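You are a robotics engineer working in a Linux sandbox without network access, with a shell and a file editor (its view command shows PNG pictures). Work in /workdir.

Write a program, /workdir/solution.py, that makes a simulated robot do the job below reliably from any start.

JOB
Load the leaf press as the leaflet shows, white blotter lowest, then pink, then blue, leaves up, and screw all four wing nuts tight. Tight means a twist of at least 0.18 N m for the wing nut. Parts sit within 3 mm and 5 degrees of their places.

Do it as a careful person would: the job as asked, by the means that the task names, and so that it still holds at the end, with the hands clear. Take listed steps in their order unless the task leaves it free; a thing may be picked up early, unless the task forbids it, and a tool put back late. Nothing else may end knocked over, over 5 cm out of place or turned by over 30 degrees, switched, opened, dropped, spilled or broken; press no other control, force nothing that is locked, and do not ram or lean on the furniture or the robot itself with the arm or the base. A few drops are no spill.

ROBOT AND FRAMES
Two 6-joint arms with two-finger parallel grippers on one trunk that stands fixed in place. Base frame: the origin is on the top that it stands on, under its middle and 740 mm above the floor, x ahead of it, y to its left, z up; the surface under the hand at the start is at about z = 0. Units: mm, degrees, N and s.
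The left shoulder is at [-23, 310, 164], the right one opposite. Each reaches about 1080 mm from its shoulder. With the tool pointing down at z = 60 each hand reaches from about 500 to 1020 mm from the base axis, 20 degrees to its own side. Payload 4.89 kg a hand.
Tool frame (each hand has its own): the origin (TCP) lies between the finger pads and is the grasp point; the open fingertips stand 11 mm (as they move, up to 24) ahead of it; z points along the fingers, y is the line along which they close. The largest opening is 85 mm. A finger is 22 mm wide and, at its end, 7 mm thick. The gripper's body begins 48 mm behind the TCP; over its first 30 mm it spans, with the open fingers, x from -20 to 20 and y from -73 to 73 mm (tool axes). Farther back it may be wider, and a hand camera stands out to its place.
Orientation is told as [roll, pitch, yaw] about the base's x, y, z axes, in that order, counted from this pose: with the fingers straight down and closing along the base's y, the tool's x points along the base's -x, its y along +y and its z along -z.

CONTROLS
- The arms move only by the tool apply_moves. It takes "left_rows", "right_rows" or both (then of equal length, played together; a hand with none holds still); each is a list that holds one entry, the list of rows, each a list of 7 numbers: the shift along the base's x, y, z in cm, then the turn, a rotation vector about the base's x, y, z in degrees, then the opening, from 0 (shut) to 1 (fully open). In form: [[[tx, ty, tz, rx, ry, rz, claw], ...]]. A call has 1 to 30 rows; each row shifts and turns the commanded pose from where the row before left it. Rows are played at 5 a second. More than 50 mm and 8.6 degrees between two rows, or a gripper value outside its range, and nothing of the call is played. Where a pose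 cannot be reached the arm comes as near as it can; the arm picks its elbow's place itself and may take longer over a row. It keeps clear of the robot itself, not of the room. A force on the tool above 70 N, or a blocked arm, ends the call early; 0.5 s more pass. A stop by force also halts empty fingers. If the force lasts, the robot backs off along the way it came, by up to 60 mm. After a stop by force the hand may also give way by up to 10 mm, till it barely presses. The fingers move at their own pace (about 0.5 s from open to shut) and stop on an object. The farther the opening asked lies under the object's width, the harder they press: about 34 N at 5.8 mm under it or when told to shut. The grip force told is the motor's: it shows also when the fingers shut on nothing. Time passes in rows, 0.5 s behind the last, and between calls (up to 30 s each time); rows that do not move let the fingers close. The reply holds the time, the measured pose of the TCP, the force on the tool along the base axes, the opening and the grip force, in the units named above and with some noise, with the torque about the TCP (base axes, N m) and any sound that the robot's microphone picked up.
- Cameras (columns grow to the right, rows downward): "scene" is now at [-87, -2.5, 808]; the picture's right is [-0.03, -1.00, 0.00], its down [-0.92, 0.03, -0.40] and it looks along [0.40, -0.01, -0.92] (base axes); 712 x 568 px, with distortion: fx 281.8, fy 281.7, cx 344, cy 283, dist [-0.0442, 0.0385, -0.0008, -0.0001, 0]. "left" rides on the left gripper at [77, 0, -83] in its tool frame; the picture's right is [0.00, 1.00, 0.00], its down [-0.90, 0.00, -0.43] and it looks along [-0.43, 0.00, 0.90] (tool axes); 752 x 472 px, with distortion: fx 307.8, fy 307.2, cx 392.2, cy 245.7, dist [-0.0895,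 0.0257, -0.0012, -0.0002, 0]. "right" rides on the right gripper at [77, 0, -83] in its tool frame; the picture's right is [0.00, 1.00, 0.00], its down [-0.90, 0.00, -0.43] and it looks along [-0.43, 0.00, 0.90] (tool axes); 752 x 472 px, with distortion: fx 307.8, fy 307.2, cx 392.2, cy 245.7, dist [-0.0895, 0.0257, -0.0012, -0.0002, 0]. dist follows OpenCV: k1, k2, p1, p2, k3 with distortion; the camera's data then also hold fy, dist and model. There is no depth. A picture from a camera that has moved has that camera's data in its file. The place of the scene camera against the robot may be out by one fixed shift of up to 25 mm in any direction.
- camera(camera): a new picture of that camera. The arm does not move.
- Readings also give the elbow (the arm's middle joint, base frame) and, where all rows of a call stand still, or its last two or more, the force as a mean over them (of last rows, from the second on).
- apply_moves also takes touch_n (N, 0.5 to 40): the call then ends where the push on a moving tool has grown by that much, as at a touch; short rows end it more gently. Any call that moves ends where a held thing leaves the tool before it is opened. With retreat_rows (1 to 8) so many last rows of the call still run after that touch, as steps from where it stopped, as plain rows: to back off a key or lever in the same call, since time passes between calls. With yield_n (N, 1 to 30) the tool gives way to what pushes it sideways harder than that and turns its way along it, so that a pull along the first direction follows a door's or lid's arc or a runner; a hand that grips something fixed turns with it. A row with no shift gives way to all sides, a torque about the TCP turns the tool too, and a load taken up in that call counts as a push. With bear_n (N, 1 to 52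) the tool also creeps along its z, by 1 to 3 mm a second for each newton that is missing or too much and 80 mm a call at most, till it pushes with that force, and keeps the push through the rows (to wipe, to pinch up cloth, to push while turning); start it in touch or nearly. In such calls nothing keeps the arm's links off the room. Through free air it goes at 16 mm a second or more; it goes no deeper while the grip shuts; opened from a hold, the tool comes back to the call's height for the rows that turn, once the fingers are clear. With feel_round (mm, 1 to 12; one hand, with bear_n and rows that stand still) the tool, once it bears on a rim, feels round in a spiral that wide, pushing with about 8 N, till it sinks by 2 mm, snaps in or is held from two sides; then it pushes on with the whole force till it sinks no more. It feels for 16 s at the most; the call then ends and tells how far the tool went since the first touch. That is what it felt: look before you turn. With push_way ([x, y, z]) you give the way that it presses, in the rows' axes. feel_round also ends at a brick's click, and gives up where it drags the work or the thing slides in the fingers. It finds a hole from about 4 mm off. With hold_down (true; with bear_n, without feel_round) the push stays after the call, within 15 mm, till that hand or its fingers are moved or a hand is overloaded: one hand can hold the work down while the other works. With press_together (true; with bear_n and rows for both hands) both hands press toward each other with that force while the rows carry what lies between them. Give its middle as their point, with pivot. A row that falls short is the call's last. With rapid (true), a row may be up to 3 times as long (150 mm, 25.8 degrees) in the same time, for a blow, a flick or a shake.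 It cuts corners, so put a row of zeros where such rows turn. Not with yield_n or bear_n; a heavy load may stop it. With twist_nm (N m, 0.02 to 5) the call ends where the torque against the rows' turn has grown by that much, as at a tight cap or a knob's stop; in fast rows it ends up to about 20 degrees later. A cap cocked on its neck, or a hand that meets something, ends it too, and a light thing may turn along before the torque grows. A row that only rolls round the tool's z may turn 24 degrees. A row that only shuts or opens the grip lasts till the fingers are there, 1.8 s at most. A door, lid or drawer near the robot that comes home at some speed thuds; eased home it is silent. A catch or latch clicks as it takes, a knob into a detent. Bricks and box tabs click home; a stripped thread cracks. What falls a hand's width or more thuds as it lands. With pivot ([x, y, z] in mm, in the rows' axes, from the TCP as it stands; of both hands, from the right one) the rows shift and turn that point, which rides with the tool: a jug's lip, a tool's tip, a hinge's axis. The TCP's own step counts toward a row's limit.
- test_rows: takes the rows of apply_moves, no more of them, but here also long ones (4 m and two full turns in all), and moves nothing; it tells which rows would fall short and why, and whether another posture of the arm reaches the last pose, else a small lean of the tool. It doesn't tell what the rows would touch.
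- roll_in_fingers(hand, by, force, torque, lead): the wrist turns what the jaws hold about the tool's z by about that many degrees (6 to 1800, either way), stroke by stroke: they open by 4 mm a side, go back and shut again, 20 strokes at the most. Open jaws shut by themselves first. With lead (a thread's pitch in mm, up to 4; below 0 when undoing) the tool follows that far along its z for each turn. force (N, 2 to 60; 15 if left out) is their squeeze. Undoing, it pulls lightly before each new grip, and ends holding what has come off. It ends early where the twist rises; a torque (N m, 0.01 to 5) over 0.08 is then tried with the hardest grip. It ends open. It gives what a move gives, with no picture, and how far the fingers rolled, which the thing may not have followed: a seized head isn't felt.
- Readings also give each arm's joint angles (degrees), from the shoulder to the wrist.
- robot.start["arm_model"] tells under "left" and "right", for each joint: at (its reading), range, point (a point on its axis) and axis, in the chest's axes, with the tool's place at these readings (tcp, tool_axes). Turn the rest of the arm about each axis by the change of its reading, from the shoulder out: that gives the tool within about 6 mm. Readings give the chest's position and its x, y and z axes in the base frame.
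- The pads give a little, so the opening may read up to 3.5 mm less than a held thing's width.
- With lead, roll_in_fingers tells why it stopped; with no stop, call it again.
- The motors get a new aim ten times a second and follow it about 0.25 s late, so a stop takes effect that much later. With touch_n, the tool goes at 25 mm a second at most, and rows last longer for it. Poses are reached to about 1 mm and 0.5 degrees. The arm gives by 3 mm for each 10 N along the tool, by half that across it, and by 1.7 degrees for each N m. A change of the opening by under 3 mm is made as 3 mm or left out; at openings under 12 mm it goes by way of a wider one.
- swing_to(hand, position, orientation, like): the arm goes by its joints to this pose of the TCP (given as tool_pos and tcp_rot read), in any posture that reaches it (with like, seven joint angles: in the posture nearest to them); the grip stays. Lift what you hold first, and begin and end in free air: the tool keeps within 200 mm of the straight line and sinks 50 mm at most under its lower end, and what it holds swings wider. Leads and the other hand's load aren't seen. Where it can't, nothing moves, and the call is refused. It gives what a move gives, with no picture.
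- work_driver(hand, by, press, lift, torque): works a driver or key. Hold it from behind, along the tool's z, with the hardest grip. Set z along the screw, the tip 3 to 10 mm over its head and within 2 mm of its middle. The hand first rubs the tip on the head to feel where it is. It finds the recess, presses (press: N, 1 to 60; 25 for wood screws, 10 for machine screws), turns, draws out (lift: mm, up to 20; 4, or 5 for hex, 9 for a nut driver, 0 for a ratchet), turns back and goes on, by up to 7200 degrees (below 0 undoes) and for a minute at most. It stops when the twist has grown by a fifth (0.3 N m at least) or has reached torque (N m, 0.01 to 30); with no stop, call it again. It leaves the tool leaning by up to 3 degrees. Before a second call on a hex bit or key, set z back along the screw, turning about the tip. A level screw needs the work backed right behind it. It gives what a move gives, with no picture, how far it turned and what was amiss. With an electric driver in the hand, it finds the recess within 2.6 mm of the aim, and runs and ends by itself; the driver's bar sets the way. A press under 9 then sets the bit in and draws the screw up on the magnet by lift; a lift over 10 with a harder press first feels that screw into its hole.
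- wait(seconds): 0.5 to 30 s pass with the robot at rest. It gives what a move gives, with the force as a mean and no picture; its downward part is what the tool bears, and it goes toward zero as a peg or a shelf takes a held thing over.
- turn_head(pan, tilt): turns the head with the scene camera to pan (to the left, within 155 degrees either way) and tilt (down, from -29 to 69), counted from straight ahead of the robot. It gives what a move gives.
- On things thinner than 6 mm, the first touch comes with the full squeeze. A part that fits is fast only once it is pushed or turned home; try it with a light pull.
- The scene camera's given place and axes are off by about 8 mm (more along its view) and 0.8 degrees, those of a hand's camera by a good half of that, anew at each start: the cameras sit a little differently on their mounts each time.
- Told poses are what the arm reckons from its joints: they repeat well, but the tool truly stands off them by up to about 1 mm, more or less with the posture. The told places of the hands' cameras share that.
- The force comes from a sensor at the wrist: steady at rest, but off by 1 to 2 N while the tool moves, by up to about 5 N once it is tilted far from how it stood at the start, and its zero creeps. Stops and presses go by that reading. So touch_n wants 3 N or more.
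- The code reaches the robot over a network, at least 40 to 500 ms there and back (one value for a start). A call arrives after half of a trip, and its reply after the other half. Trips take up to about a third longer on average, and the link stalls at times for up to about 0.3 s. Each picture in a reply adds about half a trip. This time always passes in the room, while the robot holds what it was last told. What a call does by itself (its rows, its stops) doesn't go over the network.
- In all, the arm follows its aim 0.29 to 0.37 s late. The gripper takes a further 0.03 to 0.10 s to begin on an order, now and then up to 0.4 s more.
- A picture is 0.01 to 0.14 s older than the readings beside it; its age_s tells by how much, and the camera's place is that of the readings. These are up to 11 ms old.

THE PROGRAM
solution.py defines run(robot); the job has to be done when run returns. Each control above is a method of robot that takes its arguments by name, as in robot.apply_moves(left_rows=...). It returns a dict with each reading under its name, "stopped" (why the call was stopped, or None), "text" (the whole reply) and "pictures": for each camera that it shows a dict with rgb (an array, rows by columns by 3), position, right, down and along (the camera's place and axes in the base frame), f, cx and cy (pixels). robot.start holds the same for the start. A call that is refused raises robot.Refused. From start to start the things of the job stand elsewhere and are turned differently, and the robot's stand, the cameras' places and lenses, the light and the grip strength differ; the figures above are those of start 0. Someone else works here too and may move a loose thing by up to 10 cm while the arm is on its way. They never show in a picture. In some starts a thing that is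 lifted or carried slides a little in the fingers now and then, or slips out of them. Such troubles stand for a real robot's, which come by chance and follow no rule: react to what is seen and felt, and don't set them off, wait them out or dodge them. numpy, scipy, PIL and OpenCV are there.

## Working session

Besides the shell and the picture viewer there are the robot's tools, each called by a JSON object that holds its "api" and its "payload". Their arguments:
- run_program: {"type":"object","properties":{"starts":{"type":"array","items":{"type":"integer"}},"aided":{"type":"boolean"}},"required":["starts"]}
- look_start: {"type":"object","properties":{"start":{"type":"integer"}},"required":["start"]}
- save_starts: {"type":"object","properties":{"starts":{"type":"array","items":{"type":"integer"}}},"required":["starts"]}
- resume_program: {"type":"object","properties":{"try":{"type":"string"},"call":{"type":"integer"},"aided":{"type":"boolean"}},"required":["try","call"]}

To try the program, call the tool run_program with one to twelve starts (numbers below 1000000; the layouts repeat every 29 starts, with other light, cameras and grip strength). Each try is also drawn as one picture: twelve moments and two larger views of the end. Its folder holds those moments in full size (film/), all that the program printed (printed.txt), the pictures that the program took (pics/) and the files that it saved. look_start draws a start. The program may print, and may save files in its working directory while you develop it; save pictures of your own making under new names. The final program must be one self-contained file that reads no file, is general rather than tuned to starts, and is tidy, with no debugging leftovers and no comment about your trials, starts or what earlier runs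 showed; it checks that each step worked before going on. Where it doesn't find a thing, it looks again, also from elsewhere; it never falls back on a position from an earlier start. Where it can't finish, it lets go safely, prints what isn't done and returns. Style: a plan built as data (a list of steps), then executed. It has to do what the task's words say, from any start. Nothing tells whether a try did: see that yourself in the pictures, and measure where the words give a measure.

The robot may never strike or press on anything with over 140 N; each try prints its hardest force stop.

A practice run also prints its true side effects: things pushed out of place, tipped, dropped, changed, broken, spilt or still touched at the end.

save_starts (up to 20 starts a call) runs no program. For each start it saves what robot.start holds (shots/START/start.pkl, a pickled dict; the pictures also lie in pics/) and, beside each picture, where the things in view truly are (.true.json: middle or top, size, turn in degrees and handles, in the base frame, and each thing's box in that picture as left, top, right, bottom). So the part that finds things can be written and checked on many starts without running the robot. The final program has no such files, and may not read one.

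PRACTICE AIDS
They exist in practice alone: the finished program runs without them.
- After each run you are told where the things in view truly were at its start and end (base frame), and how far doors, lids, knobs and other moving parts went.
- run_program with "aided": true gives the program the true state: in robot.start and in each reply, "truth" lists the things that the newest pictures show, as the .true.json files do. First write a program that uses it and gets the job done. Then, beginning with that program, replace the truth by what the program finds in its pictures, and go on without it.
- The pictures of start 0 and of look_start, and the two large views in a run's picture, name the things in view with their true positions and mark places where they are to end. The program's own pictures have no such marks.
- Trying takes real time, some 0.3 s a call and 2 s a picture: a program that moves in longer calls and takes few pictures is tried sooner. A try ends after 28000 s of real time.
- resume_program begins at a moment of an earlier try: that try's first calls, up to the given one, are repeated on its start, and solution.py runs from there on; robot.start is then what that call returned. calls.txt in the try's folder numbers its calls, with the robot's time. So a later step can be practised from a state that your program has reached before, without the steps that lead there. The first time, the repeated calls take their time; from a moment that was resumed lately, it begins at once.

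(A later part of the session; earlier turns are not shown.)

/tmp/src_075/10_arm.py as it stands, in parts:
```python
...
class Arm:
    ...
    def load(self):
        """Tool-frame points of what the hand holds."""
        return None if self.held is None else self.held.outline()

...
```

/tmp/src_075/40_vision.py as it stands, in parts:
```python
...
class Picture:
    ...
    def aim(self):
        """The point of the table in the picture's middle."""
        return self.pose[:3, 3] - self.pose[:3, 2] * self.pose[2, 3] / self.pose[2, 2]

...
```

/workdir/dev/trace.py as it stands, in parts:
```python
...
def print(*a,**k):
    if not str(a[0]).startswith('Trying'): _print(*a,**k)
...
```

```bash
cd /workdir; cat dev/final.py; python3 dev/final.py /tmp/final.py; python3 /tmp/unused.py; awk 'length>120{print FILENAME": "FNR": "length}' /tmp/final.py; wc -l /tmp/final.py; grep -n "log(\|why_short\|Tap\|desc(\|print(" /tmp/final.py; python3 -m pyflakes /tmp/final.py 2>&1 | head; cat src/10_arm.py; sed -n 1,120p src/40_vision.py
```

```text
"""Concatenate src and strip the development logging -> given path"""
import ast, glob, sys, re
text = ''.join(open(f).read() for f in sorted(glob.glob('/workdir/src/*.py')))
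lines = text.split('\n')
def is_dbg(node):
    if isinstance(node, ast.Expr):
        v = node.value
        if isinstance(v, ast.IfExp): v = v.body
        return isinstance(v, ast.Call) and isinstance(v.func, ast.Name) and v.func.id in ('log', 'why_short')
    if isinstance(node, ast.If) and not node.orelse:
        return all(is_dbg(b) for b in node.body)
    return False
drop = set()
for node in ast.walk(ast.parse(text)):
    if isinstance(node, ast.stmt) and is_dbg(node):
        drop |= set(range(node.lineno - 1, node.end_lineno))
out = '\n'.join(l for i, l in enumerate(lines) if i not in drop)
ast.parse(out)
assert not re.search(r'(?<![.\w])(log|desc|why_short)\(', out)
open(sys.argv[1], 'w').write(out)
for i, l in enumerate(out.split('\n'), 1):
    if len(l) > 120: print('long', i, len(l), l.strip()[:70])
print(len(out.split('\n')), 'lines')
2475 lines
once: ['numpy', '__post_init__', '__str__', '__call__']
attrs never read set()
fields never read set()
2474 /tmp/final.py
873:        red, green, blue = np.moveaxis(np.log(np.maximum(colours, 0) + 4), -1, 0)
884:        grey = np.array([-0.07, -0.11, np.log(120)]) if known is None else known.copy()
886:            near = tints[(np.linalg.norm(tints[:, :2] - grey[:2], axis=1) < reach) & (tints[:, 2] > np.log(45))]
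949:    light = cv2.GaussianBlur(np.log(colours.mean(-1) + 20), (0, 0), 0.7)
2409:                print(f"Trying again: {trouble}")
2472:        print("Not done:", *left, sep="\n  ")
2474:        print("The press is loaded and its wing nuts are tight.")
python3.13: No module named pyflakes

# ------------------------------------------------------------------- kinematics and clearance

FULL_OPENING = 85.0
FINGER_WIDTH, FINGER_THICKNESS = 22.0, 7.5
CAMERA_BODY = (83.0, 0.0, -98.0)
GUARD, SAFE_GUARD = 10.0, 42.0      # the robot keeps a gap between its own links that lies between these
TRAVEL_FLOOR = 78.0     # nothing on the table stands this high
MAST = [((0, 0, 0), (0, 0, 25), 45 + 12), ((60, 8, 94), (-70, 8, 94), 16), ((60, -8, 94), (-70, -8, 94), 16),
        ((0, 0, 30), (0, 0, 90), 32), ((0, 0, 100), (-100, 0, 810), 18)]
LEAFLET_FOOT, LEAFLET_SLOPE, LEAFLET_TOP, BACK_WALL = 535.0, 0.45, 280.0, 715.0


def tip_reach(opening):
    """How far the fingertips stand ahead of the TCP; they swing on links of 57.5 mm."""
    return np.sqrt(57.5 ** 2 - (opening / 2 - 5.5) ** 2) - 33.0


def fingertips(opening):
    """Tool-frame points on the ends of the fingers."""
    return np.array([(x, sign * (opening / 2 + y), tip_reach(opening)) for sign in (-1, 1)
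                     for x in np.linspace(-0.5, 0.5, 4) * FINGER_WIDTH for y in (0, FINGER_THICKNESS)])


def hand_balls(opening):
    """Balls (tool-frame middle, radius) that cover the gripper and its camera."""
    tip, side = tip_reach(opening), opening / 2
    balls = [((0, 0, z), 39) for z in (-200, -170, -140, -112)]
    balls += [((0, y, -68), 21) for y in (-52, -26, 0, 26, 52)]
    balls += [(CAMERA_BODY, 21), ((55, 0, -108), 12), ((-44, 0, -96), 19), ((-44, 0, -116), 19)]
    for sign, x in itertools.product((-1, 1), (-1, 1)):
        balls += [((7.2 * x, sign * (side + 3.8), tip - back), 3.8) for back in (3.8, 10, 17)]
        balls += [((4 * x, sign * (side + 7), tip - 9), 3.8)]
        balls += [((5 * x, sign * (side + 7), tip - back), 7) for back in (19, 30, 41)]
        balls += [((7 * x, sign * (side + 18), tip - 54), 13)]
    return np.array([middle for middle, _ in balls], float), np.array([radius for _, radius in balls], float)


class Arm:
    """One arm: its latest readings, its kinematics and the shape of its links.

    Joint vectors hold the six joints that move: pan, shoulder, elbow and three at the wrist.
    """
    MOVING = [0, 1, 3, 4, 5, 6]

    def __init__(self, name, start):
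        model = start["arm_model"][name]
        point, axis = np.array(model["point"], float), np.array(model["axis"], float)
        self.name = name
        self.side = np.sign(axis[0, 2])
        self.root = point[0] + start["chest position"]
        self.limits = np.array(model["range"], float)[self.MOVING]
        across = self.side * axis[1]
        self.shoulder_out = (point[1] - point[0]) @ across
        self.wrist_out = (point[5] - point[0]) @ across
        self.upper, self.fore = (np.linalg.norm(np.cross(point[j] - point[i], across)) for i, j in ((1, 3), (3, 4)))
        self.knuckle = abs((point[6] - point[5]) @ axis[5])
        self.hand = abs((model["tcp"] - point[5]) @ axis[6])
        self.eye = np.eye(4)        # the camera's true pose in its told one
        self.grey = None            # the table's tint in this camera
        self.calibrated = False
        self.read(start)
        self.asked = self.opening
        self.held = None
        self.parking = None

    def read(self, reply):
        def told(key):
            return np.array(reply[f"{self.name}_{key}"], float)
        self.pose = shift(*told("tool_pos")) @ FINGERS_DOWN
        self.pose[:3, :3] = Rotation.from_euler("xyz", told("tcp_rot"), degrees=True).as_matrix() @ self.pose[:3, :3]
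        self.joints = told("joint angles")[self.MOVING]
        self.force = told("wrist_force")
        self.opening, self.squeeze = float(told("grip_width")), float(told("grip_force"))

    def load(self):
        """Tool-frame points of what the hand holds."""
        return None if self.held is None else self.held.outline()

    def has_lost(self):
        """Whether the fingers no longer press, or have closed farther than what they held would let them."""
        return self.held is not None and (self.squeeze < 1.5 or self.opening < self.held.width - 2.5)

    def chain(self, joints):
        """Tool poses and link capsules (start, end, radius) for joint vectors (n, 6)."""
        pan, lift, elbow, pitch, swing, roll = np.radians(np.atleast_2d(joints)).T[..., None]
        ahead = np.cos(self.side * pan) * X + np.sin(self.side * pan) * Y
        out = self.side * np.cross(Z, ahead)

        def ray(angle):
            return np.sin(angle) * ahead + np.cos(angle) * Z
        root = self.root + 0 * ahead
        bend = root + self.upper * ray(lift)
        wrist = bend + self.fore * ray(lift + elbow)
        knuckle = ray(lift + elbow - pitch + np.pi / 2)
        neck = wrist + self.wrist_out * out + self.knuckle * knuckle
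        z = np.cos(swing) * out + np.sin(swing) * ray(lift + elbow - pitch + np.pi)
        x = -np.cos(roll) * knuckle - np.sin(self.side * roll) * np.cross(z, knuckle)
        poses = np.tile(np.eye(4), (len(z), 1, 1))
        poses[:, :3] = np.stack([x, np.cross(z, x), z, neck + self.hand * z], -1)
        shoulder = root + self.shoulder_out * out
        links = [(root * (1, 1, 0), root * (1, 1, 0) + 30 * Z, 75), (root - 100 * Z, root + 20 * Z, 60),
                 (root + 38 * out, root + 158 * out, 60), (shoulder, shoulder + 400 * ray(lift), 50),
                 (bend + 27 * out, bend + 147 * out, 55), (bend + 7 * out, wrist + 7 * out, 38),
                 (wrist - 13 * out, wrist + 127 * out, 48), (neck - 110 * knuckle, neck + 10 * knuckle, 46),
                 (neck - 20 * z, neck + 130 * z, 40)]
        return poses, links

    def solve(self, pose):
        """The joints that give a tool pose, in the elbow-up posture, or None."""
        x, z = pose[:3, 0], pose[:3, 2]
        neck = pose[:3, 3] - self.hand * z - self.root
        radius = np.hypot(neck[0], neck[1])
        if radius < self.wrist_out + 10:
            return None
        bearing = np.arctan2(neck[1], neck[0]) - self.side * np.arcsin(self.wrist_out / radius)
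        ahead = np.array([np.cos(bearing), np.sin(bearing), 0])
        swing = np.arccos(np.clip(self.side * (z[1] * ahead[0] - z[0] * ahead[1]), -1, 1))
        slope = np.arctan2(-z[2], z @ ahead)
        knuckle = np.sin(slope) * ahead + np.cos(slope) * Z
        wrist = neck - self.knuckle * knuckle
        joints = self.fold(self.side * bearing, wrist @ ahead, wrist[2], slope, swing,
                           self.side * np.arctan2(np.cross(x, knuckle) @ z, -x @ knuckle))
        joints[0] = wrap(joints[0])
        inside = np.all((joints > self.limits[:, 0] + 2) & (joints < self.limits[:, 1] - 2))
        return joints if inside and joints[2] > 10 and 12 < joints[4] < 168 else None

    def fold(self, pan, reach, height, slope, swing, roll):
        """Joints from the wrist's place in the arm's plane and the hand's angles (in radians)."""
        cosine = np.clip((reach ** 2 + height ** 2 - self.upper ** 2 - self.fore ** 2)
                         / (2 * self.upper * self.fore), -1, 1)
        elbow = np.arccos(cosine)
        lift = np.arctan2(reach, height) - np.arctan2(self.fore * np.sin(elbow), self.upper + self.fore * cosine)
        return np.degrees(np.stack([pan, lift, elbow, lift + elbow + np.pi / 2 - slope, swing, roll], -1))

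    def to_course(self, joints):
        """Coordinates in which a straight line is a level arc round the arm's foot."""
        pan, lift, elbow, pitch, swing, roll = np.radians(joints)
        slope = lift + elbow - pitch + np.pi / 2
        reach = self.upper * np.sin(lift) + self.fore * np.sin(lift + elbow)
        return np.array([pan, reach, self.chain(joints)[0][0, 2, 3], slope, swing, roll])

    def from_course(self, course):
        pan, reach, height, slope, swing, roll = np.transpose(course)
        height = height - self.root[2] + self.hand * np.sin(swing) * np.sin(slope) - self.knuckle * np.cos(slope)
        return self.fold(pan, reach, height, slope, swing, roll)

    def balls(self, joints, opening):
        """Balls that cover all that moves: middles (n, m, 3), radii, and the link of each."""
        poses, links = self.chain(joints)
        middles, radii, owners = [], [], []
        for index, count in ((2, 3), (3, 8), (4, 3), (5, 9), (6, 4), (7, 4), (8, 2)):
            start, end, radius = links[index]
            for share in np.linspace(0, 1 if index < 8 else 0.3, count):
                middles.append(start + share * (end - start))
                radii.append(radius)
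                owners.append(index)
        points, sizes = hand_balls(opening)
        hand = np.einsum("nij,mj->nmi", poses[:, :3, :3], points) + poses[:, None, :3, 3]
        return (np.concatenate([np.stack(middles, 1), hand], 1), np.concatenate([radii, sizes]),
                np.array(owners + [9] * len(sizes)), poses, links)

    def capsules(self, joints):
        """The whole arm at one joint vector as an obstacle: starts, ends, radii."""
        poses, links = self.chain(joints)
        parts = [(start[0], end[0], radius) for start, end, radius in links]
        parts += [(*apply(poses[0], ends), radius) for ends, radius in (
            ([(0, -55, -68), (0, 55, -68)], 22), ([(0, -50, -60), (0, -47, 5)], 14),
            ([(0, 50, -60), (0, 47, 5)], 14), ([(-45, 0, -105), CAMERA_BODY], 21))]
        return [np.array(column, float) for column in zip(*parts)]

    def clearance(self, joints, opening, other, boxes=(), load=None, guard=GUARD):
        """Free room, at each joint vector, towards the robot itself and towards the room.

        other: the other arm's capsules, if it counts.  load: tool-frame points of what the hand holds.
        """
        middles, radii, owners, poses, links = self.balls(joints, opening)
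        if load is not None:
            carried = np.einsum("nij,mj->nmi", poses[:, :3, :3], load) + poses[:, None, :3, 3]
            middles = np.concatenate([middles, carried], 1)
            radii = np.concatenate([radii, np.zeros(len(load))])
            owners = np.concatenate([owners, np.full(len(load), 9)])
        coarse = (radii > 3.9) | (radii == 0)
        outer = coarse & (owners >= 6)

        def room_to(chosen, starts, ends, sizes):
            return (segment_distance(middles[:, chosen], starts, ends) - sizes - radii[chosen, None]).min((1, 2))
        starts, ends = (np.stack([link[i] for link in links[:4]], 1) for i in (0, 1))
        own = np.minimum.reduce([
            room_to(outer, starts, ends, np.array([link[2] for link in links[:4]])) - guard,
            room_to(coarse, *other) - guard if other else np.full(len(poses), 1e3),
            room_to(coarse, *(np.array(column, float) for column in zip(*MAST))) - max(5, guard - 20)])
        behind = (LEAFLET_FOOT + LEAFLET_SLOPE * middles[..., 2] - middles[..., 0]) / np.hypot(1, LEAFLET_SLOPE)
        before = np.minimum(np.maximum(behind, middles[..., 2] - LEAFLET_TOP), BACK_WALL - middles[..., 0])
        own = np.minimum(own, (before - radii).min(1))
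        low = owners >= 5
        free = np.minimum(middles[:, low, 2], box_distance(middles[:, low], boxes)) - radii[low]
        return own, free, radii[low]


# ------------------------------------------------------------------------------------ vision

EDGE_NOISE = 0.35       # pixels
FAINT_EDGE = 3.0        # grey levels in half a pixel
GLARE = 235             # the level from which on shining brass shows no colour


def finger_boxes(opening):
    """Tool-frame boxes (middle pose, size) of the fingers, their links and the palm, a little oversize."""
    tip, side = tip_reach(opening), opening / 2
    return [(shift(0, sign * (side + y), tip - back), size) for sign in (-1, 1) for y, back, size in (
        (3.7, 19, (24, 9.5, 40)), (10, 27, (18, 12, 42)), (17, 66, (42, 36, 52)))] + [(shift(z=-64), (42, 90, 34))]


def blocked(origin, points, boxes):
    """Which of the points are hidden from the origin behind one of the boxes."""
    rays = (points - origin).reshape(-1, 3).T
    hidden = np.zeros(rays.shape[1], bool)
    for middle, size in boxes:
        start, half = (origin - middle[:3, 3]) @ middle[:3, :3], np.array(size) / 2
        slowness = 1 / (middle[:3, :3].T @ rays + 1e-9)
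        a, b = (-half - start)[:, None] * slowness, (half - start)[:, None] * slowness
        enter, leave = np.minimum(a, b).max(0), np.maximum(a, b).min(0)
        hidden |= (enter < leave) & (enter < 1) & (leave > 0)
    return hidden.reshape(points.shape[:-1])


class Picture:
    """A picture with its camera's place.  A hand's picture also knows the tool's pose."""

    def __init__(self, shot, arm=None):
        self.rgb = np.float32(shot["rgb"])
        self.told = np.eye(4)
        self.told[:3] = np.stack([shot[key] for key in ("right", "down", "along", "position")], 1)
        self.focus = np.array([shot["f"], shot.get("fy", shot["f"])])
        self.centre = np.array([shot["cx"], shot["cy"]]) - 0.5
        self.lens = np.array(shot.get("dist", np.zeros(5)), float)
        self.arm = arm
        self.tool = None if arm is None else arm.pose.copy()
        self.screens = [] if arm is None else [(arm.pose @ m, size) for m, size in finger_boxes(arm.opening)]
        self.grey = self.table_colour()

    @property
    def pose(self):
        return self.told if self.arm is None else self.told @ self.arm.eye

    def behind(self, boxes):
        """The same picture, with what these boxes hide left out."""
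        picture = copy.copy(self)
        picture.screens = self.screens + boxes
        return picture

    def aim(self):
        """The point of the table in the picture's middle."""
        return self.pose[:3, 3] - self.pose[:3, 2] * self.pose[2, 3] / self.pose[2, 2]

    def raised(self, pose, height):
        """A pose moved along its line of sight till it is that much higher."""
        ray = self.pose[:3, 3] - pose[:3, 3]
        return shift(*ray * height / ray[2]) @ pose

    def project(self, points, pose=None):
        pose = self.pose if pose is None else pose
        local = (points - pose[:3, 3]) @ pose[:3, :3]
        depth = np.maximum(local[..., 2], 1.0)
        x, y = local[..., 0] / depth, local[..., 1] / depth
        k1, k2, p1, p2, _ = self.lens
        square = np.minimum(x * x + y * y, 4.0)
        radial = 1 + square * (k1 + k2 * square)
        return self.centre + self.focus * np.stack([x * radial + 2 * p1 * x * y + p2 * (square + 2 * x * x),
                                                    y * radial + p1 * (square + 2 * y * y) + 2 * p2 * x * y], -1)

    def shows(self, points):
        pixels = self.project(points)
        inside = ((pixels > 5) & (pixels < np.array(self.rgb.shape[1::-1]) - 6)).all(-1)
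        return inside & ~blocked(self.pose[:3, 3], points, self.screens)

    def colours(self, pixels):
        pixels = np.float32(pixels)
        return cv2.remap(self.rgb, pixels[..., 0], pixels[..., 1], cv2.INTER_LINEAR, borderMode=cv2.BORDER_REPLICATE)

    @staticmethod
    def raw_tint(colours):
        red, green, blue = np.moveaxis(np.log(np.maximum(colours, 0) + 4), -1, 0)
        return np.stack([red - green, blue - green, green], -1)

    def tint(self, colours):
        return self.raw_tint(colours) - self.grey

    def table_colour(self):
        """The tint of the bare table, which shows the camera's colour cast and exposure."""
        points = plane_grid((270, 0), (280, 800), 8.0, 0.0)
        tints = self.raw_tint(self.colours(self.project(points)))[self.shows(points)]
        known = getattr(self.arm, "grey", None)
        grey = np.array([-0.07, -0.11, np.log(120)]) if known is None else known.copy()
        for reach in (0.12, 0.08, 0.06, 0.05) if known is None else (0.05,):
            near = tints[(np.linalg.norm(tints[:, :2] - grey[:2], axis=1) < reach) & (tints[:, 2] > np.log(45))]
            if len(near) > 60:
                grey[2] = np.percentile(near[:, 2], 60)
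                grey[:2] = np.median(near[:, :2], 0) if known is None else grey[:2]
        return grey

    def plan_view(self, colour, points):
        """How much each point of a grid has a colour, and whether it can be seen."""
        seen = self.shows(points)
        return np.float32(colour.likeness(self.tint(self.colours(self.project(points)))) * seen), np.float32(seen)


def plane_grid(middle, reach, step, z):
    """Level points, with x along the columns and y along the rows."""
    x, y = (m + step * np.arange(-int(r / step), int(r / step) + 1) for m, r in zip(middle, np.broadcast_to(reach, 2)))
    return np.stack([*np.meshgrid(x, y), np.full((len(y), len(x)), float(z))], -1)


# -- searching by colour and shape

def stencil(kind, pose, eye, z, cells):
    """Masks of a part and of its surroundings, as a view from the eye casts them on the level z."""
    step, half, band = np.linalg.norm(kind.size) / cells, int(0.7 * cells), cells // 18
```

```bash
cd /workdir; python3 dev/final.py solution.py; python3 -m py_compile solution.py; cat src/*.py > dev/lib.py; cp solution.py /tmp/final_076.py; md5sum solution.py; cat dev/last.py
```

```text
2475 lines
b27252a572ae7c95977a2e0692e2bf0f  solution.py
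"""contact sheet of the last close-ups of runs: dev/py dev/last.py RUN RUN ..."""
import sys,glob,cv2,numpy as np
rows=[]
for run in sys.argv[1:]:
    d=glob.glob(f'/workdir/runs/{run}')[0]
    F=sorted((x for x in glob.glob(d+'/pics/*.png')),key=lambda x:int(x.split('/')[-1].split('_')[0]))[-4:]
    ims=[]
    for f in F:
        im=cv2.resize(cv2.imread(f),(480,301),interpolation=cv2.INTER_AREA); im=np.uint8(255*(im/255)**.8)
        cv2.putText(im,run+' '+f.split('/')[-1],(4,16),0,.5,(0,0,255),1); ims.append(im)
    rows.append(np.hstack(ims))
cv2.imwrite('/workdir/view/last.png',np.vstack(rows))
```

{"api": "run_program", "payload": {"starts": [44,45]}}

```text
start 44: the program ran to its end; ended at 3046 s after 1780 calls; force stops 0; side effects: none; picture: runs/076_start44/film.png
truly, at the start (base frame, mm): leaf press base middle [295.0, -292.0, 34.0], turned -37.0 degrees; end stop middle [308.0, -39.0, 29.0], turned -83.0 degrees; end stop middle [267.0, -68.0, 29.0], turned -83.0 degrees; ivy blotter middle [425.0, -27.0, 16.0], turned 7.0 degrees; drying card middle [430.0, -673.0, 16.0], turned -1.0 degrees; fern blotter middle [405.0, 147.0, 16.0], turned 7.0 degrees; drying card middle [433.0, -497.0, 16.0], turned -1.0 degrees; willow blotter middle [415.0, 60.0, 16.0], turned 7.0 degrees; drying card middle [432.0, -585.0, 16.0], turned -1.0 degrees; pressing plate middle [269.0, 85.0, 19.0], turned -83.0 degrees; clamp batten middle [270.0, -679.0, 12.0], turned -30.0 degrees; clamp batten middle [130.0, -680.0, 6.0], turned 164.0 degrees; wide washer middle [194.0, 140.0, 15.0], turned -83.0 degrees; wide washer middle [200.0, 90.0, 15.0], turned -83.0 degrees; wide washer middle [206.0, 41.0, 15.0], turned -83.0 degrees; wide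 washer middle [211.0, -9.0, 15.0], turned -83.0 degrees
truly, at the end (base frame, mm): leaf press base middle [297.0, -297.0, 34.0], turned -37.0 degrees; end stop middle [365.0, -348.0, 25.0], turned 64.0 degrees; end stop middle [228.0, -244.0, 25.0], turned 59.0 degrees; ivy blotter middle [296.0, -297.0, 16.0], turned -37.0 degrees; fern blotter middle [297.0, -297.0, 22.0], turned 143.0 degrees; drying card middle [296.0, -297.0, 19.0], turned 143.0 degrees; willow blotter middle [296.0, -296.0, 29.0], turned 143.0 degrees; pressing plate middle [296.0, -296.0, 39.0], turned -37.0 degrees; clamp batten middle [257.0, -266.0, 50.0], turned 52.0 degrees; clamp batten middle [336.0, -326.0, 50.0], turned -127.0 degrees; wide washer middle [317.0, -354.0, 57.0], turned 118.0 degrees; wide washer middle [276.0, -240.0, 56.0], turned 122.0 degrees; wide washer middle [356.0, -300.0, 56.0], turned 146.0 degrees; wide washer middle [237.0, -293.0, 56.0], turned -91.0 degrees; wing nut middle [356.0, -301.0, 66.0], turned 37.0 degrees; wing nut middle [237.0, -293.0, 66.0], turned -167.0 degrees
Trying again: the fingers did not close on the wing nut
Trying again: the wing nut slipped out of the right hand
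Trying again: the wing nut cannot be put there as it sits in the hand
Trying again: the wing nut is not where it was
Trying again: the right hand fell short
Trying again: there is no clear way for the right hand
Trying again: the right hand fell short
Trying again: the wing nut slipped out of the right hand
Trying again: no wing nut was found that a hand can take
Trying again: no wing nut was found that a hand can take
Trying again: no wing nut was found that a hand can take
Trying again: no wing nut was found that a hand can take
Trying again: no wing nut was found that a hand can take
Trying again: no wing nut was found that a hand can take
Trying again: no wing nut was found that a hand can take
Trying again: no wing nut was found that a hand can take
Trying again: no wing nut was found that a hand can take
Trying again: no wing nut was found that a hand can take
Trying again: the right hand fell short
Trying again: no wing nut was found that a hand can take
Trying again: no wing nut was found that a hand can take
Trying again: no wing nut was found that a hand can take
Trying again: no wing nut was found that a hand can take
Trying again: no wing nut was found that a hand can take
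Trying again: no wing nut was found that a hand can take
Trying again: no wing nut was found that a hand can take
Trying again: no wing nut was found that a hand can take
Trying again: no wing nut was found that a hand can take
Trying again: no wing nut was found that a hand can take
Trying again: no wing nut was found that a hand can take
Trying again: no wing nut was found that a hand can take
Trying again: no wing nut was found that a hand can take
Not done:
  run down: wing nut at (-50.0, 33.0), 63 mm up
  tighten: wing nut at (50.0, 33.0), 63 mm up
  tighten: wing nut at (-50.0, -33.0), 63 mm up
  tighten: wing nut at (50.0, -33.0), 63 mm up
  tighten: wing nut at (-50.0, 33.0), 63 mm up
  tighten: wing nut at (50.0, 33.0), 63 mm up
  tighten: wing nut at (-50.0, -33.0), 63 mm up
  tighten: wing nut at (50.0, -33.0), 63 mm up
  tighten: wing nut at (-50.0, 33.0), 63 mm up

start 45: the program ran to its end; ended at 2665 s after 1664 calls; force stops 0; side effects: none; picture: runs/076_start45/film.png
truly, at the start (base frame, mm): leaf press base middle [227.0, 43.0, 34.0], turned 7.0 degrees; ivy blotter middle [386.0, 196.0, 16.0], turned -12.0 degrees; drying card middle [415.0, -375.0, 16.0], turned -3.0 degrees; fern blotter middle [421.0, 368.0, 16.0], turned -12.0 degrees; drying card middle [424.0, -199.0, 16.0], turned -3.0 degrees; willow blotter middle [403.0, 282.0, 16.0], turned -12.0 degrees; drying card middle [419.0, -287.0, 16.0], turned -3.0 degrees; pressing plate middle [272.0, 352.0, 19.0], turned -102.0 degrees; clamp batten middle [109.0, -209.0, 6.0], turned -121.0 degrees; clamp batten middle [292.0, -345.0, 12.0], turned -93.0 degrees; wide washer middle [218.0, 427.0, 15.0], turned -102.0 degrees; wide washer middle [208.0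, 378.0, 15.0], turned -102.0 degrees; wide washer middle [198.0, 329.0, 15.0], turned -102.0 degrees; wide washer middle [188.0, 280.0, 15.0], turned -102.0 degrees; wing nut middle [295.0, -172.0, 13.0], turned -27.0 degrees; wing nut middle [187.0, -212.0, 6.0], turned -131.0 degrees
truly, at the end (base frame, mm): leaf press base middle [242.0, 50.0, 34.0], turned 6.0 degrees; end stop middle [157.0, 41.0, 25.0], turned 24.0 degrees; end stop middle [327.0, 59.0, 25.0], turned 2.0 degrees; ivy blotter middle [242.0, 51.0, 15.0], turned -174.0 degrees; willow blotter middle [241.0, 50.0, 29.0], turned -174.0 degrees; drying card middle [242.0, 51.0, 26.0], turned 6.0 degrees; pressing plate middle [242.0, 50.0, 39.0], turned -174.0 degrees; clamp batten middle [292.0, 55.0, 49.0], turned -84.0 degrees; clamp batten middle [193.0, 45.0, 49.0], turned -84.0 degrees; wide washer middle [189.0, 77.0, 56.0], turned -138.0 degrees; wide washer middle [295.0, 22.0, 56.0], turned -72.0 degrees; wide washer middle [196.0, 12.0, 56.0], turned -128.0 degrees; wide washer middle [288.0, 88.0, 56.0], turned -56.0 degrees; wing nut middle [288.0, 88.0, 66.0], turned -34.0 degrees; wing nut middle [196.0, 12.0, 66.0], turned -36.0 degrees; wing nut middle [189.0, 77.0, 66.0], turned 152.0 degrees
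Trying again: the end stop slipped out of the left hand
Trying again: the end stop is not where it was
Trying again: the right hand fell short
Trying again: the white blotter is not where it was
Trying again: the pink blotter is not where it was
Trying again: the blue blotter is not where it was
Trying again: the washer is not where it was
Trying again: the washer is not where it was
Trying again: the washer is not where it was
Trying again: the washer is not where it was
Trying again: the wing nut slipped out of the left hand
Trying again: the wing nut slipped out of the left hand
The press is loaded and its wing nuts are tight.
```

View /workdir/runs/076_start44/film.png

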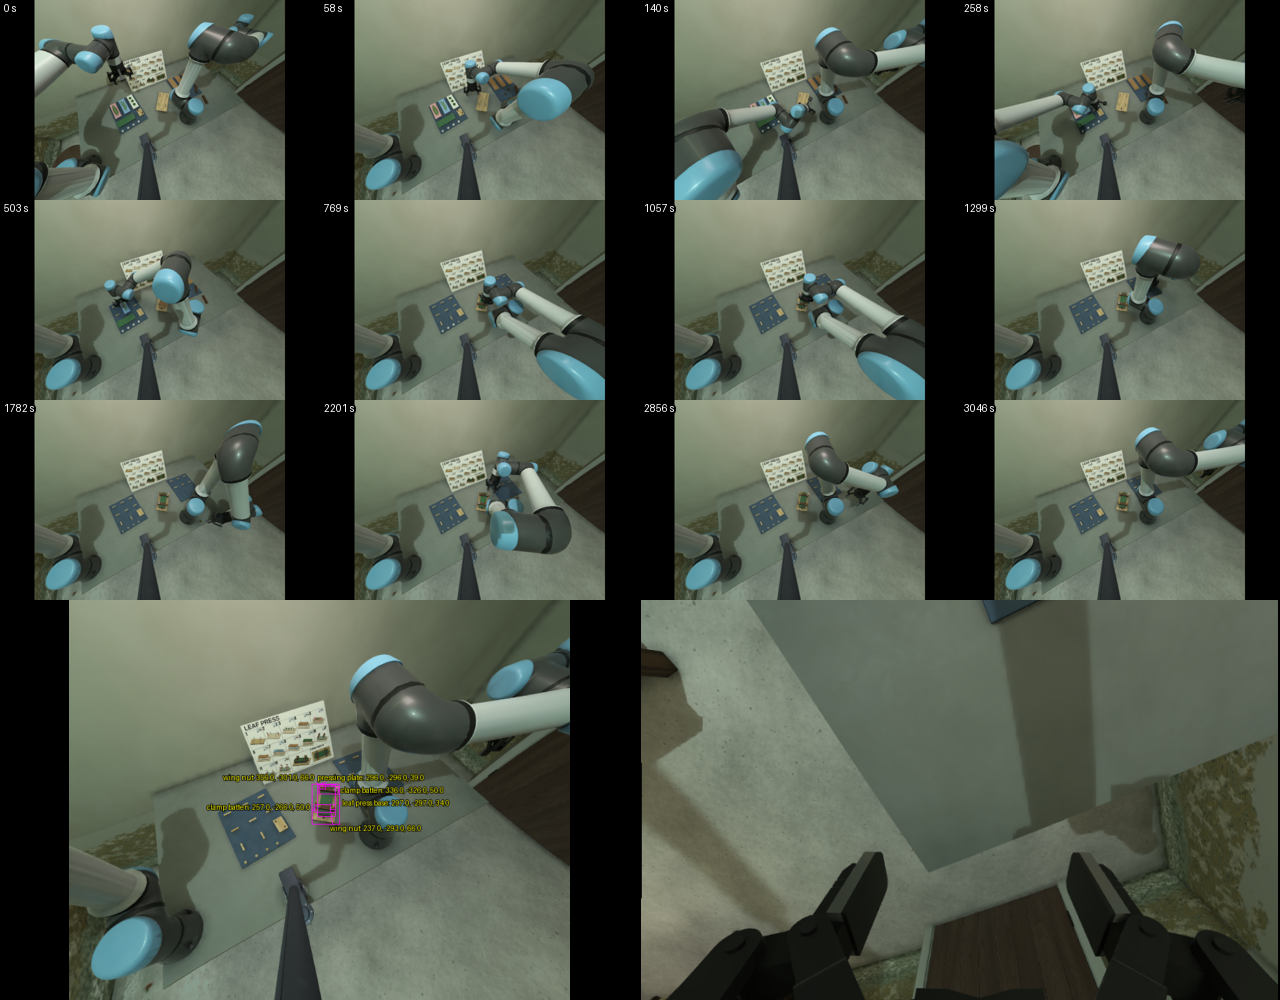

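```bash
cd /workdir; ls runs/076_start44 runs/076_start44/film; ls runs/076_start44/pics | wc -l; cat runs/076_start44/calls.txt | awk '{print $4}' | sort | uniq -c; ls runs/076_start44/pics | sed -n '1,8p'; cat runs/076_start44/pics/$(ls runs/076_start44/pics | grep json | sed -n 5p)
```

```text
runs/076_start44:
calls.txt
film
film.png
pics
printed.txt
solution.py

runs/076_start44/film:
00_0s.png
01_58s.png
02_140s.png
03_258s.png
04_503s.png
05_769s.png
06_1057s.png
07_1299s.png
08_1782s.png
09_2201s.png
10_2856s.png
11_3046s.png
580
    963 apply_moves
    287 camera
    530 test_rows
000_left.json
000_left.png
000_right.json
000_right.png
000_scene.json
000_scene.png
006_left.json
006_left.png
{"position": [354.0, 40.2, 329.9], "right": [0.0069, 1.0, -0.0001], "down": [0.9953, -0.0069, 0.0968], "along": [0.0967, -0.0008, -0.9953], "f": 307.8, "cx": 392.2, "cy": 245.7, "fy": 307.2, "dist": [-0.0895, 0.0257, -0.0012, -0.0002, 0], "model": "radial", "age_s": 0.102}
```

```bash
cd /workdir; cat > dev/cs.py <<'E'
"""contact sheet: dev/py dev/cs.py RUN FIRSTCALL COUNT [COLS]"""
import sys,glob,cv2,json,numpy as np
d=glob.glob(f'/workdir/runs/{sys.argv[1]}')[0]; a,n=int(sys.argv[2]),int(sys.argv[3]); cols=int(sys.argv[4]) if len(sys.argv)>4 else 5
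num=lambda x:int(x.split('/')[-1].split('_')[0])
F=[f for f in sorted(glob.glob(d+'/pics/*.png'),key=num) if num(f)>=a][:n]
W=1900//cols; H=W*472//752; ims=[]
for f in F:
    j=json.load(open(f[:-3]+'json')); p,al=np.array(j['position']),np.array(j['along']); aim=p-al*p[2]/al[2]
    im=cv2.resize(cv2.imread(f),(W,H),interpolation=cv2.INTER_AREA); im=np.uint8(255*(im/255)**.75)
    cv2.putText(im,f.split('/')[-1][:-4]+' aim %d,%d'%tuple(aim[:2]),(4,14),0,.45,(0,0,255),1); ims.append(im)
ims+=[ims[0]*0]*(-len(ims)%cols)
cv2.imwrite('/workdir/view/a.png',np.vstack([np.hstack(ims[i:i+cols]) for i in range(0,len(ims),cols)]))
E
python3 - <<'E'
import glob,json,numpy as np
d='/workdir/runs/076_start44'
num=lambda x:int(x.split('/')[-1].split('_')[0])
T={int(l.split()[0]):l.split()[1] for l in open(d+'/calls.txt')}
out=[]
for f in sorted(glob.glob(d+'/pics/*.json'),key=num)[125:]:
    j=json.load(open(f)); p,al=np.array(j['position']),np.array(j['along']); aim=p-al*p[2]/al[2]
    out.append('%s%s t%s (%d,%d,h%d)'%(num(f),f.split('_')[-1][0],T.get(num(f),'')[:-2],aim[0],aim[1],p[2]))
print('; '.join(out))
E
```

```text
601r t1030 (292,-354,h218); 606r t1040 (323,-521,h215); 609r t1044 (251,-497,h171); 622r t1063 (243,-590,h280); 625r t1067 (255,-486,h240); 628r t1075 (291,-341,h277); 633r t1087 (129,-488,h118); 636r t1093 (246,-511,h71); 645r t1109 (444,-360,h154); 657r t1133 (411,-300,h187); 660r t1139 (420,-405,h135); 666r t1148 (258,-230,h194); 669r t1155 (225,-279,h190); 675r t1165 (229,-284,h176); 680r t1175 (208,-270,h229); 687l t1187 (245,-275,h196); 719l t1246 (241,-283,h178); 753l t1315 (239,-284,h176); 786l t1381 (240,-285,h174); 800r t1404 (360,-564,h208); 804r t1412 (271,-587,h162); 810r t1424 (279,-522,h201); 813r t1432 (288,-613,h158); 822r t1449 (341,-579,h279);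 825r t1452 (252,-624,h279); 828r t1455 (293,-344,h275); 833r t1465 (344,-644,h190); 836r t1469 (324,-543,h142); 845r t1489 (224,-407,h145); 857r t1504 (291,-358,h215); 860r t1510 (222,-359,h164); 868r t1521 (228,-383,h52); 872r t1526 (216,-360,h153); 881r t1540 (293,-345,h276); 886r t1549 (216,-495,h210); 889r t1555 (227,-381,h160); 899r t1576 (425,-399,h62); 911r t1595 (414,-300,h187); 914r t1601 (422,-405,h135); 921r t1615 (305,-335,h194); 924r t1621 (344,-290,h190); 930r t1633 (350,-294,h178); 935r t1642 (331,-280,h229); 938r t1647 (366,-284,h197); 968r t1705 (359,-291,h179); 1000r t1771 (360,-291,h178); 1034r t1851 (358,-294,h176); 1044r t1863 (-18,-513,h134); 1047r t1870 (59,-546,h83); 1051r t1881 (39,-588,h278); 1055r t1897 (105,-504,h240); 1058r t1900 (254,-268,h275); 1077r t1941 (-59,-530,h279); 1081r t1945 (-37,-446,h269); 1084r t1951 (-28,-541,h269); 1087r t1957 (274,-341,h276); 1107r t1967 (39,-555,h270); 1110r t1968 (15,-499,h269); 1113r t1969 (275,-341,h276); 1131r t1974 (212,-615,h279); 1134r t1974 (170,-514,h240); 1137r t1975 (275,-340,h276); 1143r t1977 (216,-642,h218); 1146r t1978 (216,-563,h170); 1291r t2133 (138,-610,h280); 1294r t2136 (228,-560,h269); 1297r t2139 (266,-255,h276); 1304r t2147 (231,-628,h216); 1307r t2165 (221,-556,h167); 1336r t2220 (35,-538,h269); 1339r t2228 (99,-545,h270); 1342r t2234 (275,-339,h277); 1383r t2330 (180,-639,h279); 1386r t2334 (175,-529,h240); 1389r t2340 (277,-341,h276); 1395r t2350 (109,-578,h211); 1398r t2356 (217,-589,h160); 1406r t2371 (237,-391,h100); 1414r t2386 (276,-405,h278); 1417r t2391 (168,-391,h240); 1420r t2398 (254,-268,h276); 1427l t2410 (299,-392,h187); 1430l t2416 (226,-384,h135); 1437l t2429 (253,-296,h194); 1440l t2436 (288,-248,h188); 1445l t2446 (283,-243,h176); 1450l t2454 (303,-257,h226); 1453l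 t2460 (286,-225,h197); 1485l t2518 (281,-233,h178); 1517l t2583 (280,-233,h176); 1551l t2642 (280,-236,h175); 1567r t2670 (21,-509,h269); 1570r t2675 (98,-544,h270); 1573r t2681 (277,-342,h276); 1581r t2693 (98,-545,h269); 1585r t2702 (21,-509,h269); 1588r t2711 (293,-346,h276); 1596r t2718 (83,-552,h269); 1599r t2725 (22,-509,h270); 1602r t2734 (292,-347,h276); 1610r t2741 (83,-552,h270); 1613r t2747 (22,-510,h268); 1616r t2758 (292,-346,h277); 1624r t2764 (84,-552,h269); 1627r t2771 (22,-508,h270); 1630r t2781 (293,-347,h275); 1638r t2794 (83,-553,h270); 1641r t2795 (23,-509,h269); 1644r t2796 (294,-347,h276); 1652r t2810 (82,-552,h270); 1655r t2815 (23,-509,h269); 1658r t2823 (293,-348,h276); 1667r t2841 (83,-552,h270); 1670r t2846 (22,-508,h269); 1673r t2851 (293,-347,h276); 1681r t2867 (83,-552,h269); 1684r t2872 (22,-509,h270); 1687r t2878 (292,-347,h276); 1695r t2890 (84,-552,h268); 1698r t2895 (22,-509,h270); 1701r t2901 (293,-346,h276); 1721r t2937 (36,-539,h269); 1724r t2943 (97,-544,h270); 1727r t2947 (67,-553,h269); 1730r t2954 (292,-347,h276); 1733r t2959 (91,-548,h269); 1736r t2963 (29,-505,h269); 1739r t2970 (293,-346,h276); 1742r t2975 (89,-548,h270); 1745r t2979 (29,-506,h268); 1749r t2988 (43,-536,h269); 1752r t2991 (293,-346,h277); 1755r t2998 (89,-548,h269); 1758r t3004 (29,-507,h269); 1761r t3008 (294,-346,h276); 1764r t3014 (89,-547,h270); 1767r t3020 (28,-506,h269); 1770r t3025 (42,-535,h269); 1773r t3029 (292,-347,h276); 1776r t3035 (91,-549,h269); 1779r t3041 (30,-505,h269); 1782r t (292,-346,h277); 1785r t (90,-548,h269); 1788r t (29,-505,h269); 1791r t (44,-535,h270); 1794r t (293,-346,h275); 1797r t (89,-550,h269); 1800r t (29,-506,h269); 1803r t (293,-347,h277); 1806r t (90,-547,h269); 1809r t (28,-505,h268); 1812r t (292,-347,h277); 1815r t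 (90,-548,h269); 1818r t (30,-505,h269); 1821r t (293,-347,h276); 1824r t (90,-548,h269); 1827r t (28,-506,h270); 1830r t (276,-342,h276); 1834r t (105,-542,h269); 1837r t (29,-505,h269); 1840r t (57,-545,h269); 1843r t (292,-346,h276); 1846r t (90,-547,h269); 1849r t (30,-506,h269); 1852r t (293,-347,h276)
```

```bash
cd /workdir; dev/py dev/cs.py 076_start44 1044 20 4; cp view/a.png view/b1.png; dev/py dev/cs.py 076_start44 1336 12 4; cp view/a.png view/b2.png;  dev/py dev/cs.py 076_start44 1567 8 4; sed -n '1035,1150p' runs/076_start44/calls.txt | awk '{printf "%s:%s:%s ", $1,$2,substr($4,1,1)}'
```

```text
1035:1852.2:t 1036:1852.4:t 1037:1852.6:t 1038:1852.9:t 1039:1853.1:t 1040:1859.9:a 1041:1860.2:t 1042:1862.2:a 1043:1862.5:c 1044:1863.3:t 1045:1866.8:a 1046:1867.0:c 1047:1870.5:t 1048:1874.2:a 1049:1874.5:c 1050:1880.7:a 1051:1881.0:t 1052:1881.3:t 1053:1881.6:t 1054:1881.9:t 1055:1897.0:t 1056:1897.2:t 1057:1897.4:t 1058:1900.3:a 1059:1903.6:a 1060:1907.1:a 1061:1908.7:a 1062:1910.0:a 1063:1911.4:a 1064:1911.6:t 1065:1913.5:a 1066:1913.7:c 1067:1914.8:t 1068:1921.1:a 1069:1921.3:c 1070:1925.5:t 1071:1931.2:a 1072:1931.4:c 1073:1936.9:a 1074:1937.2:t 1075:1937.5:t 1076:1937.8:t 1077:1941.5:a 1078:1941.7:c 1079:1942.3:t 1080:1944.7:a 1081:1945.0:c 1082:1949.2:a 1083:1950.5:a 1084:1951.7:a 1085:1954.4:a 1086:1955.9:a 1087:1957.1:a 1088:1958.4:a 1089:1960.1:a 1090:1960.4:t 1091:1960.6:t 1092:1960.9:t 1093:1961.2:t 1094:1962.7:a 1095:1963.8:a 1096:1964.8:t 1097:1965.1:t 1098:1965.3:t 1099:1965.6:t 1100:1965.8:t 1101:1966.1:t 1102:1966.3:t 1103:1966.6:t 1104:1966.9:t 1105:1967.1:t 1106:1967.4:t 1107:1967.6:t 1108:1967.9:t 1109:1968.1:t 1110:1968.4:t 1111:1968.7:t 1112:1968.9:t 1113:1969.2:t 1114:1969.5:t 1115:1969.7:t 1116:1970.0:t 1117:1970.2:t 1118:1970.5:t 1119:1970.8:t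 1120:1971.1:t 1121:1971.3:t 1122:1971.6:t 1123:1971.8:t 1124:1972.1:t 1125:1972.4:t 1126:1972.6:t 1127:1972.9:t 1128:1973.2:t 1129:1973.4:t 1130:1973.7:t 1131:1974.0:t 1132:1974.2:t 1133:1974.5:t 1134:1974.8:t 1135:1975.1:t 1136:1975.3:t 1137:1975.6:t 1138:1975.8:t 1139:1976.1:t 1140:1976.4:t 1141:1976.6:t 1142:1976.9:t 1143:1977.2:t 1144:1977.5:t 1145:1977.7:t 1146:1978.0:t 1147:1978.3:t 1148:1978.6:t 1149:1978.8:t 1150:1979.1:t 
```

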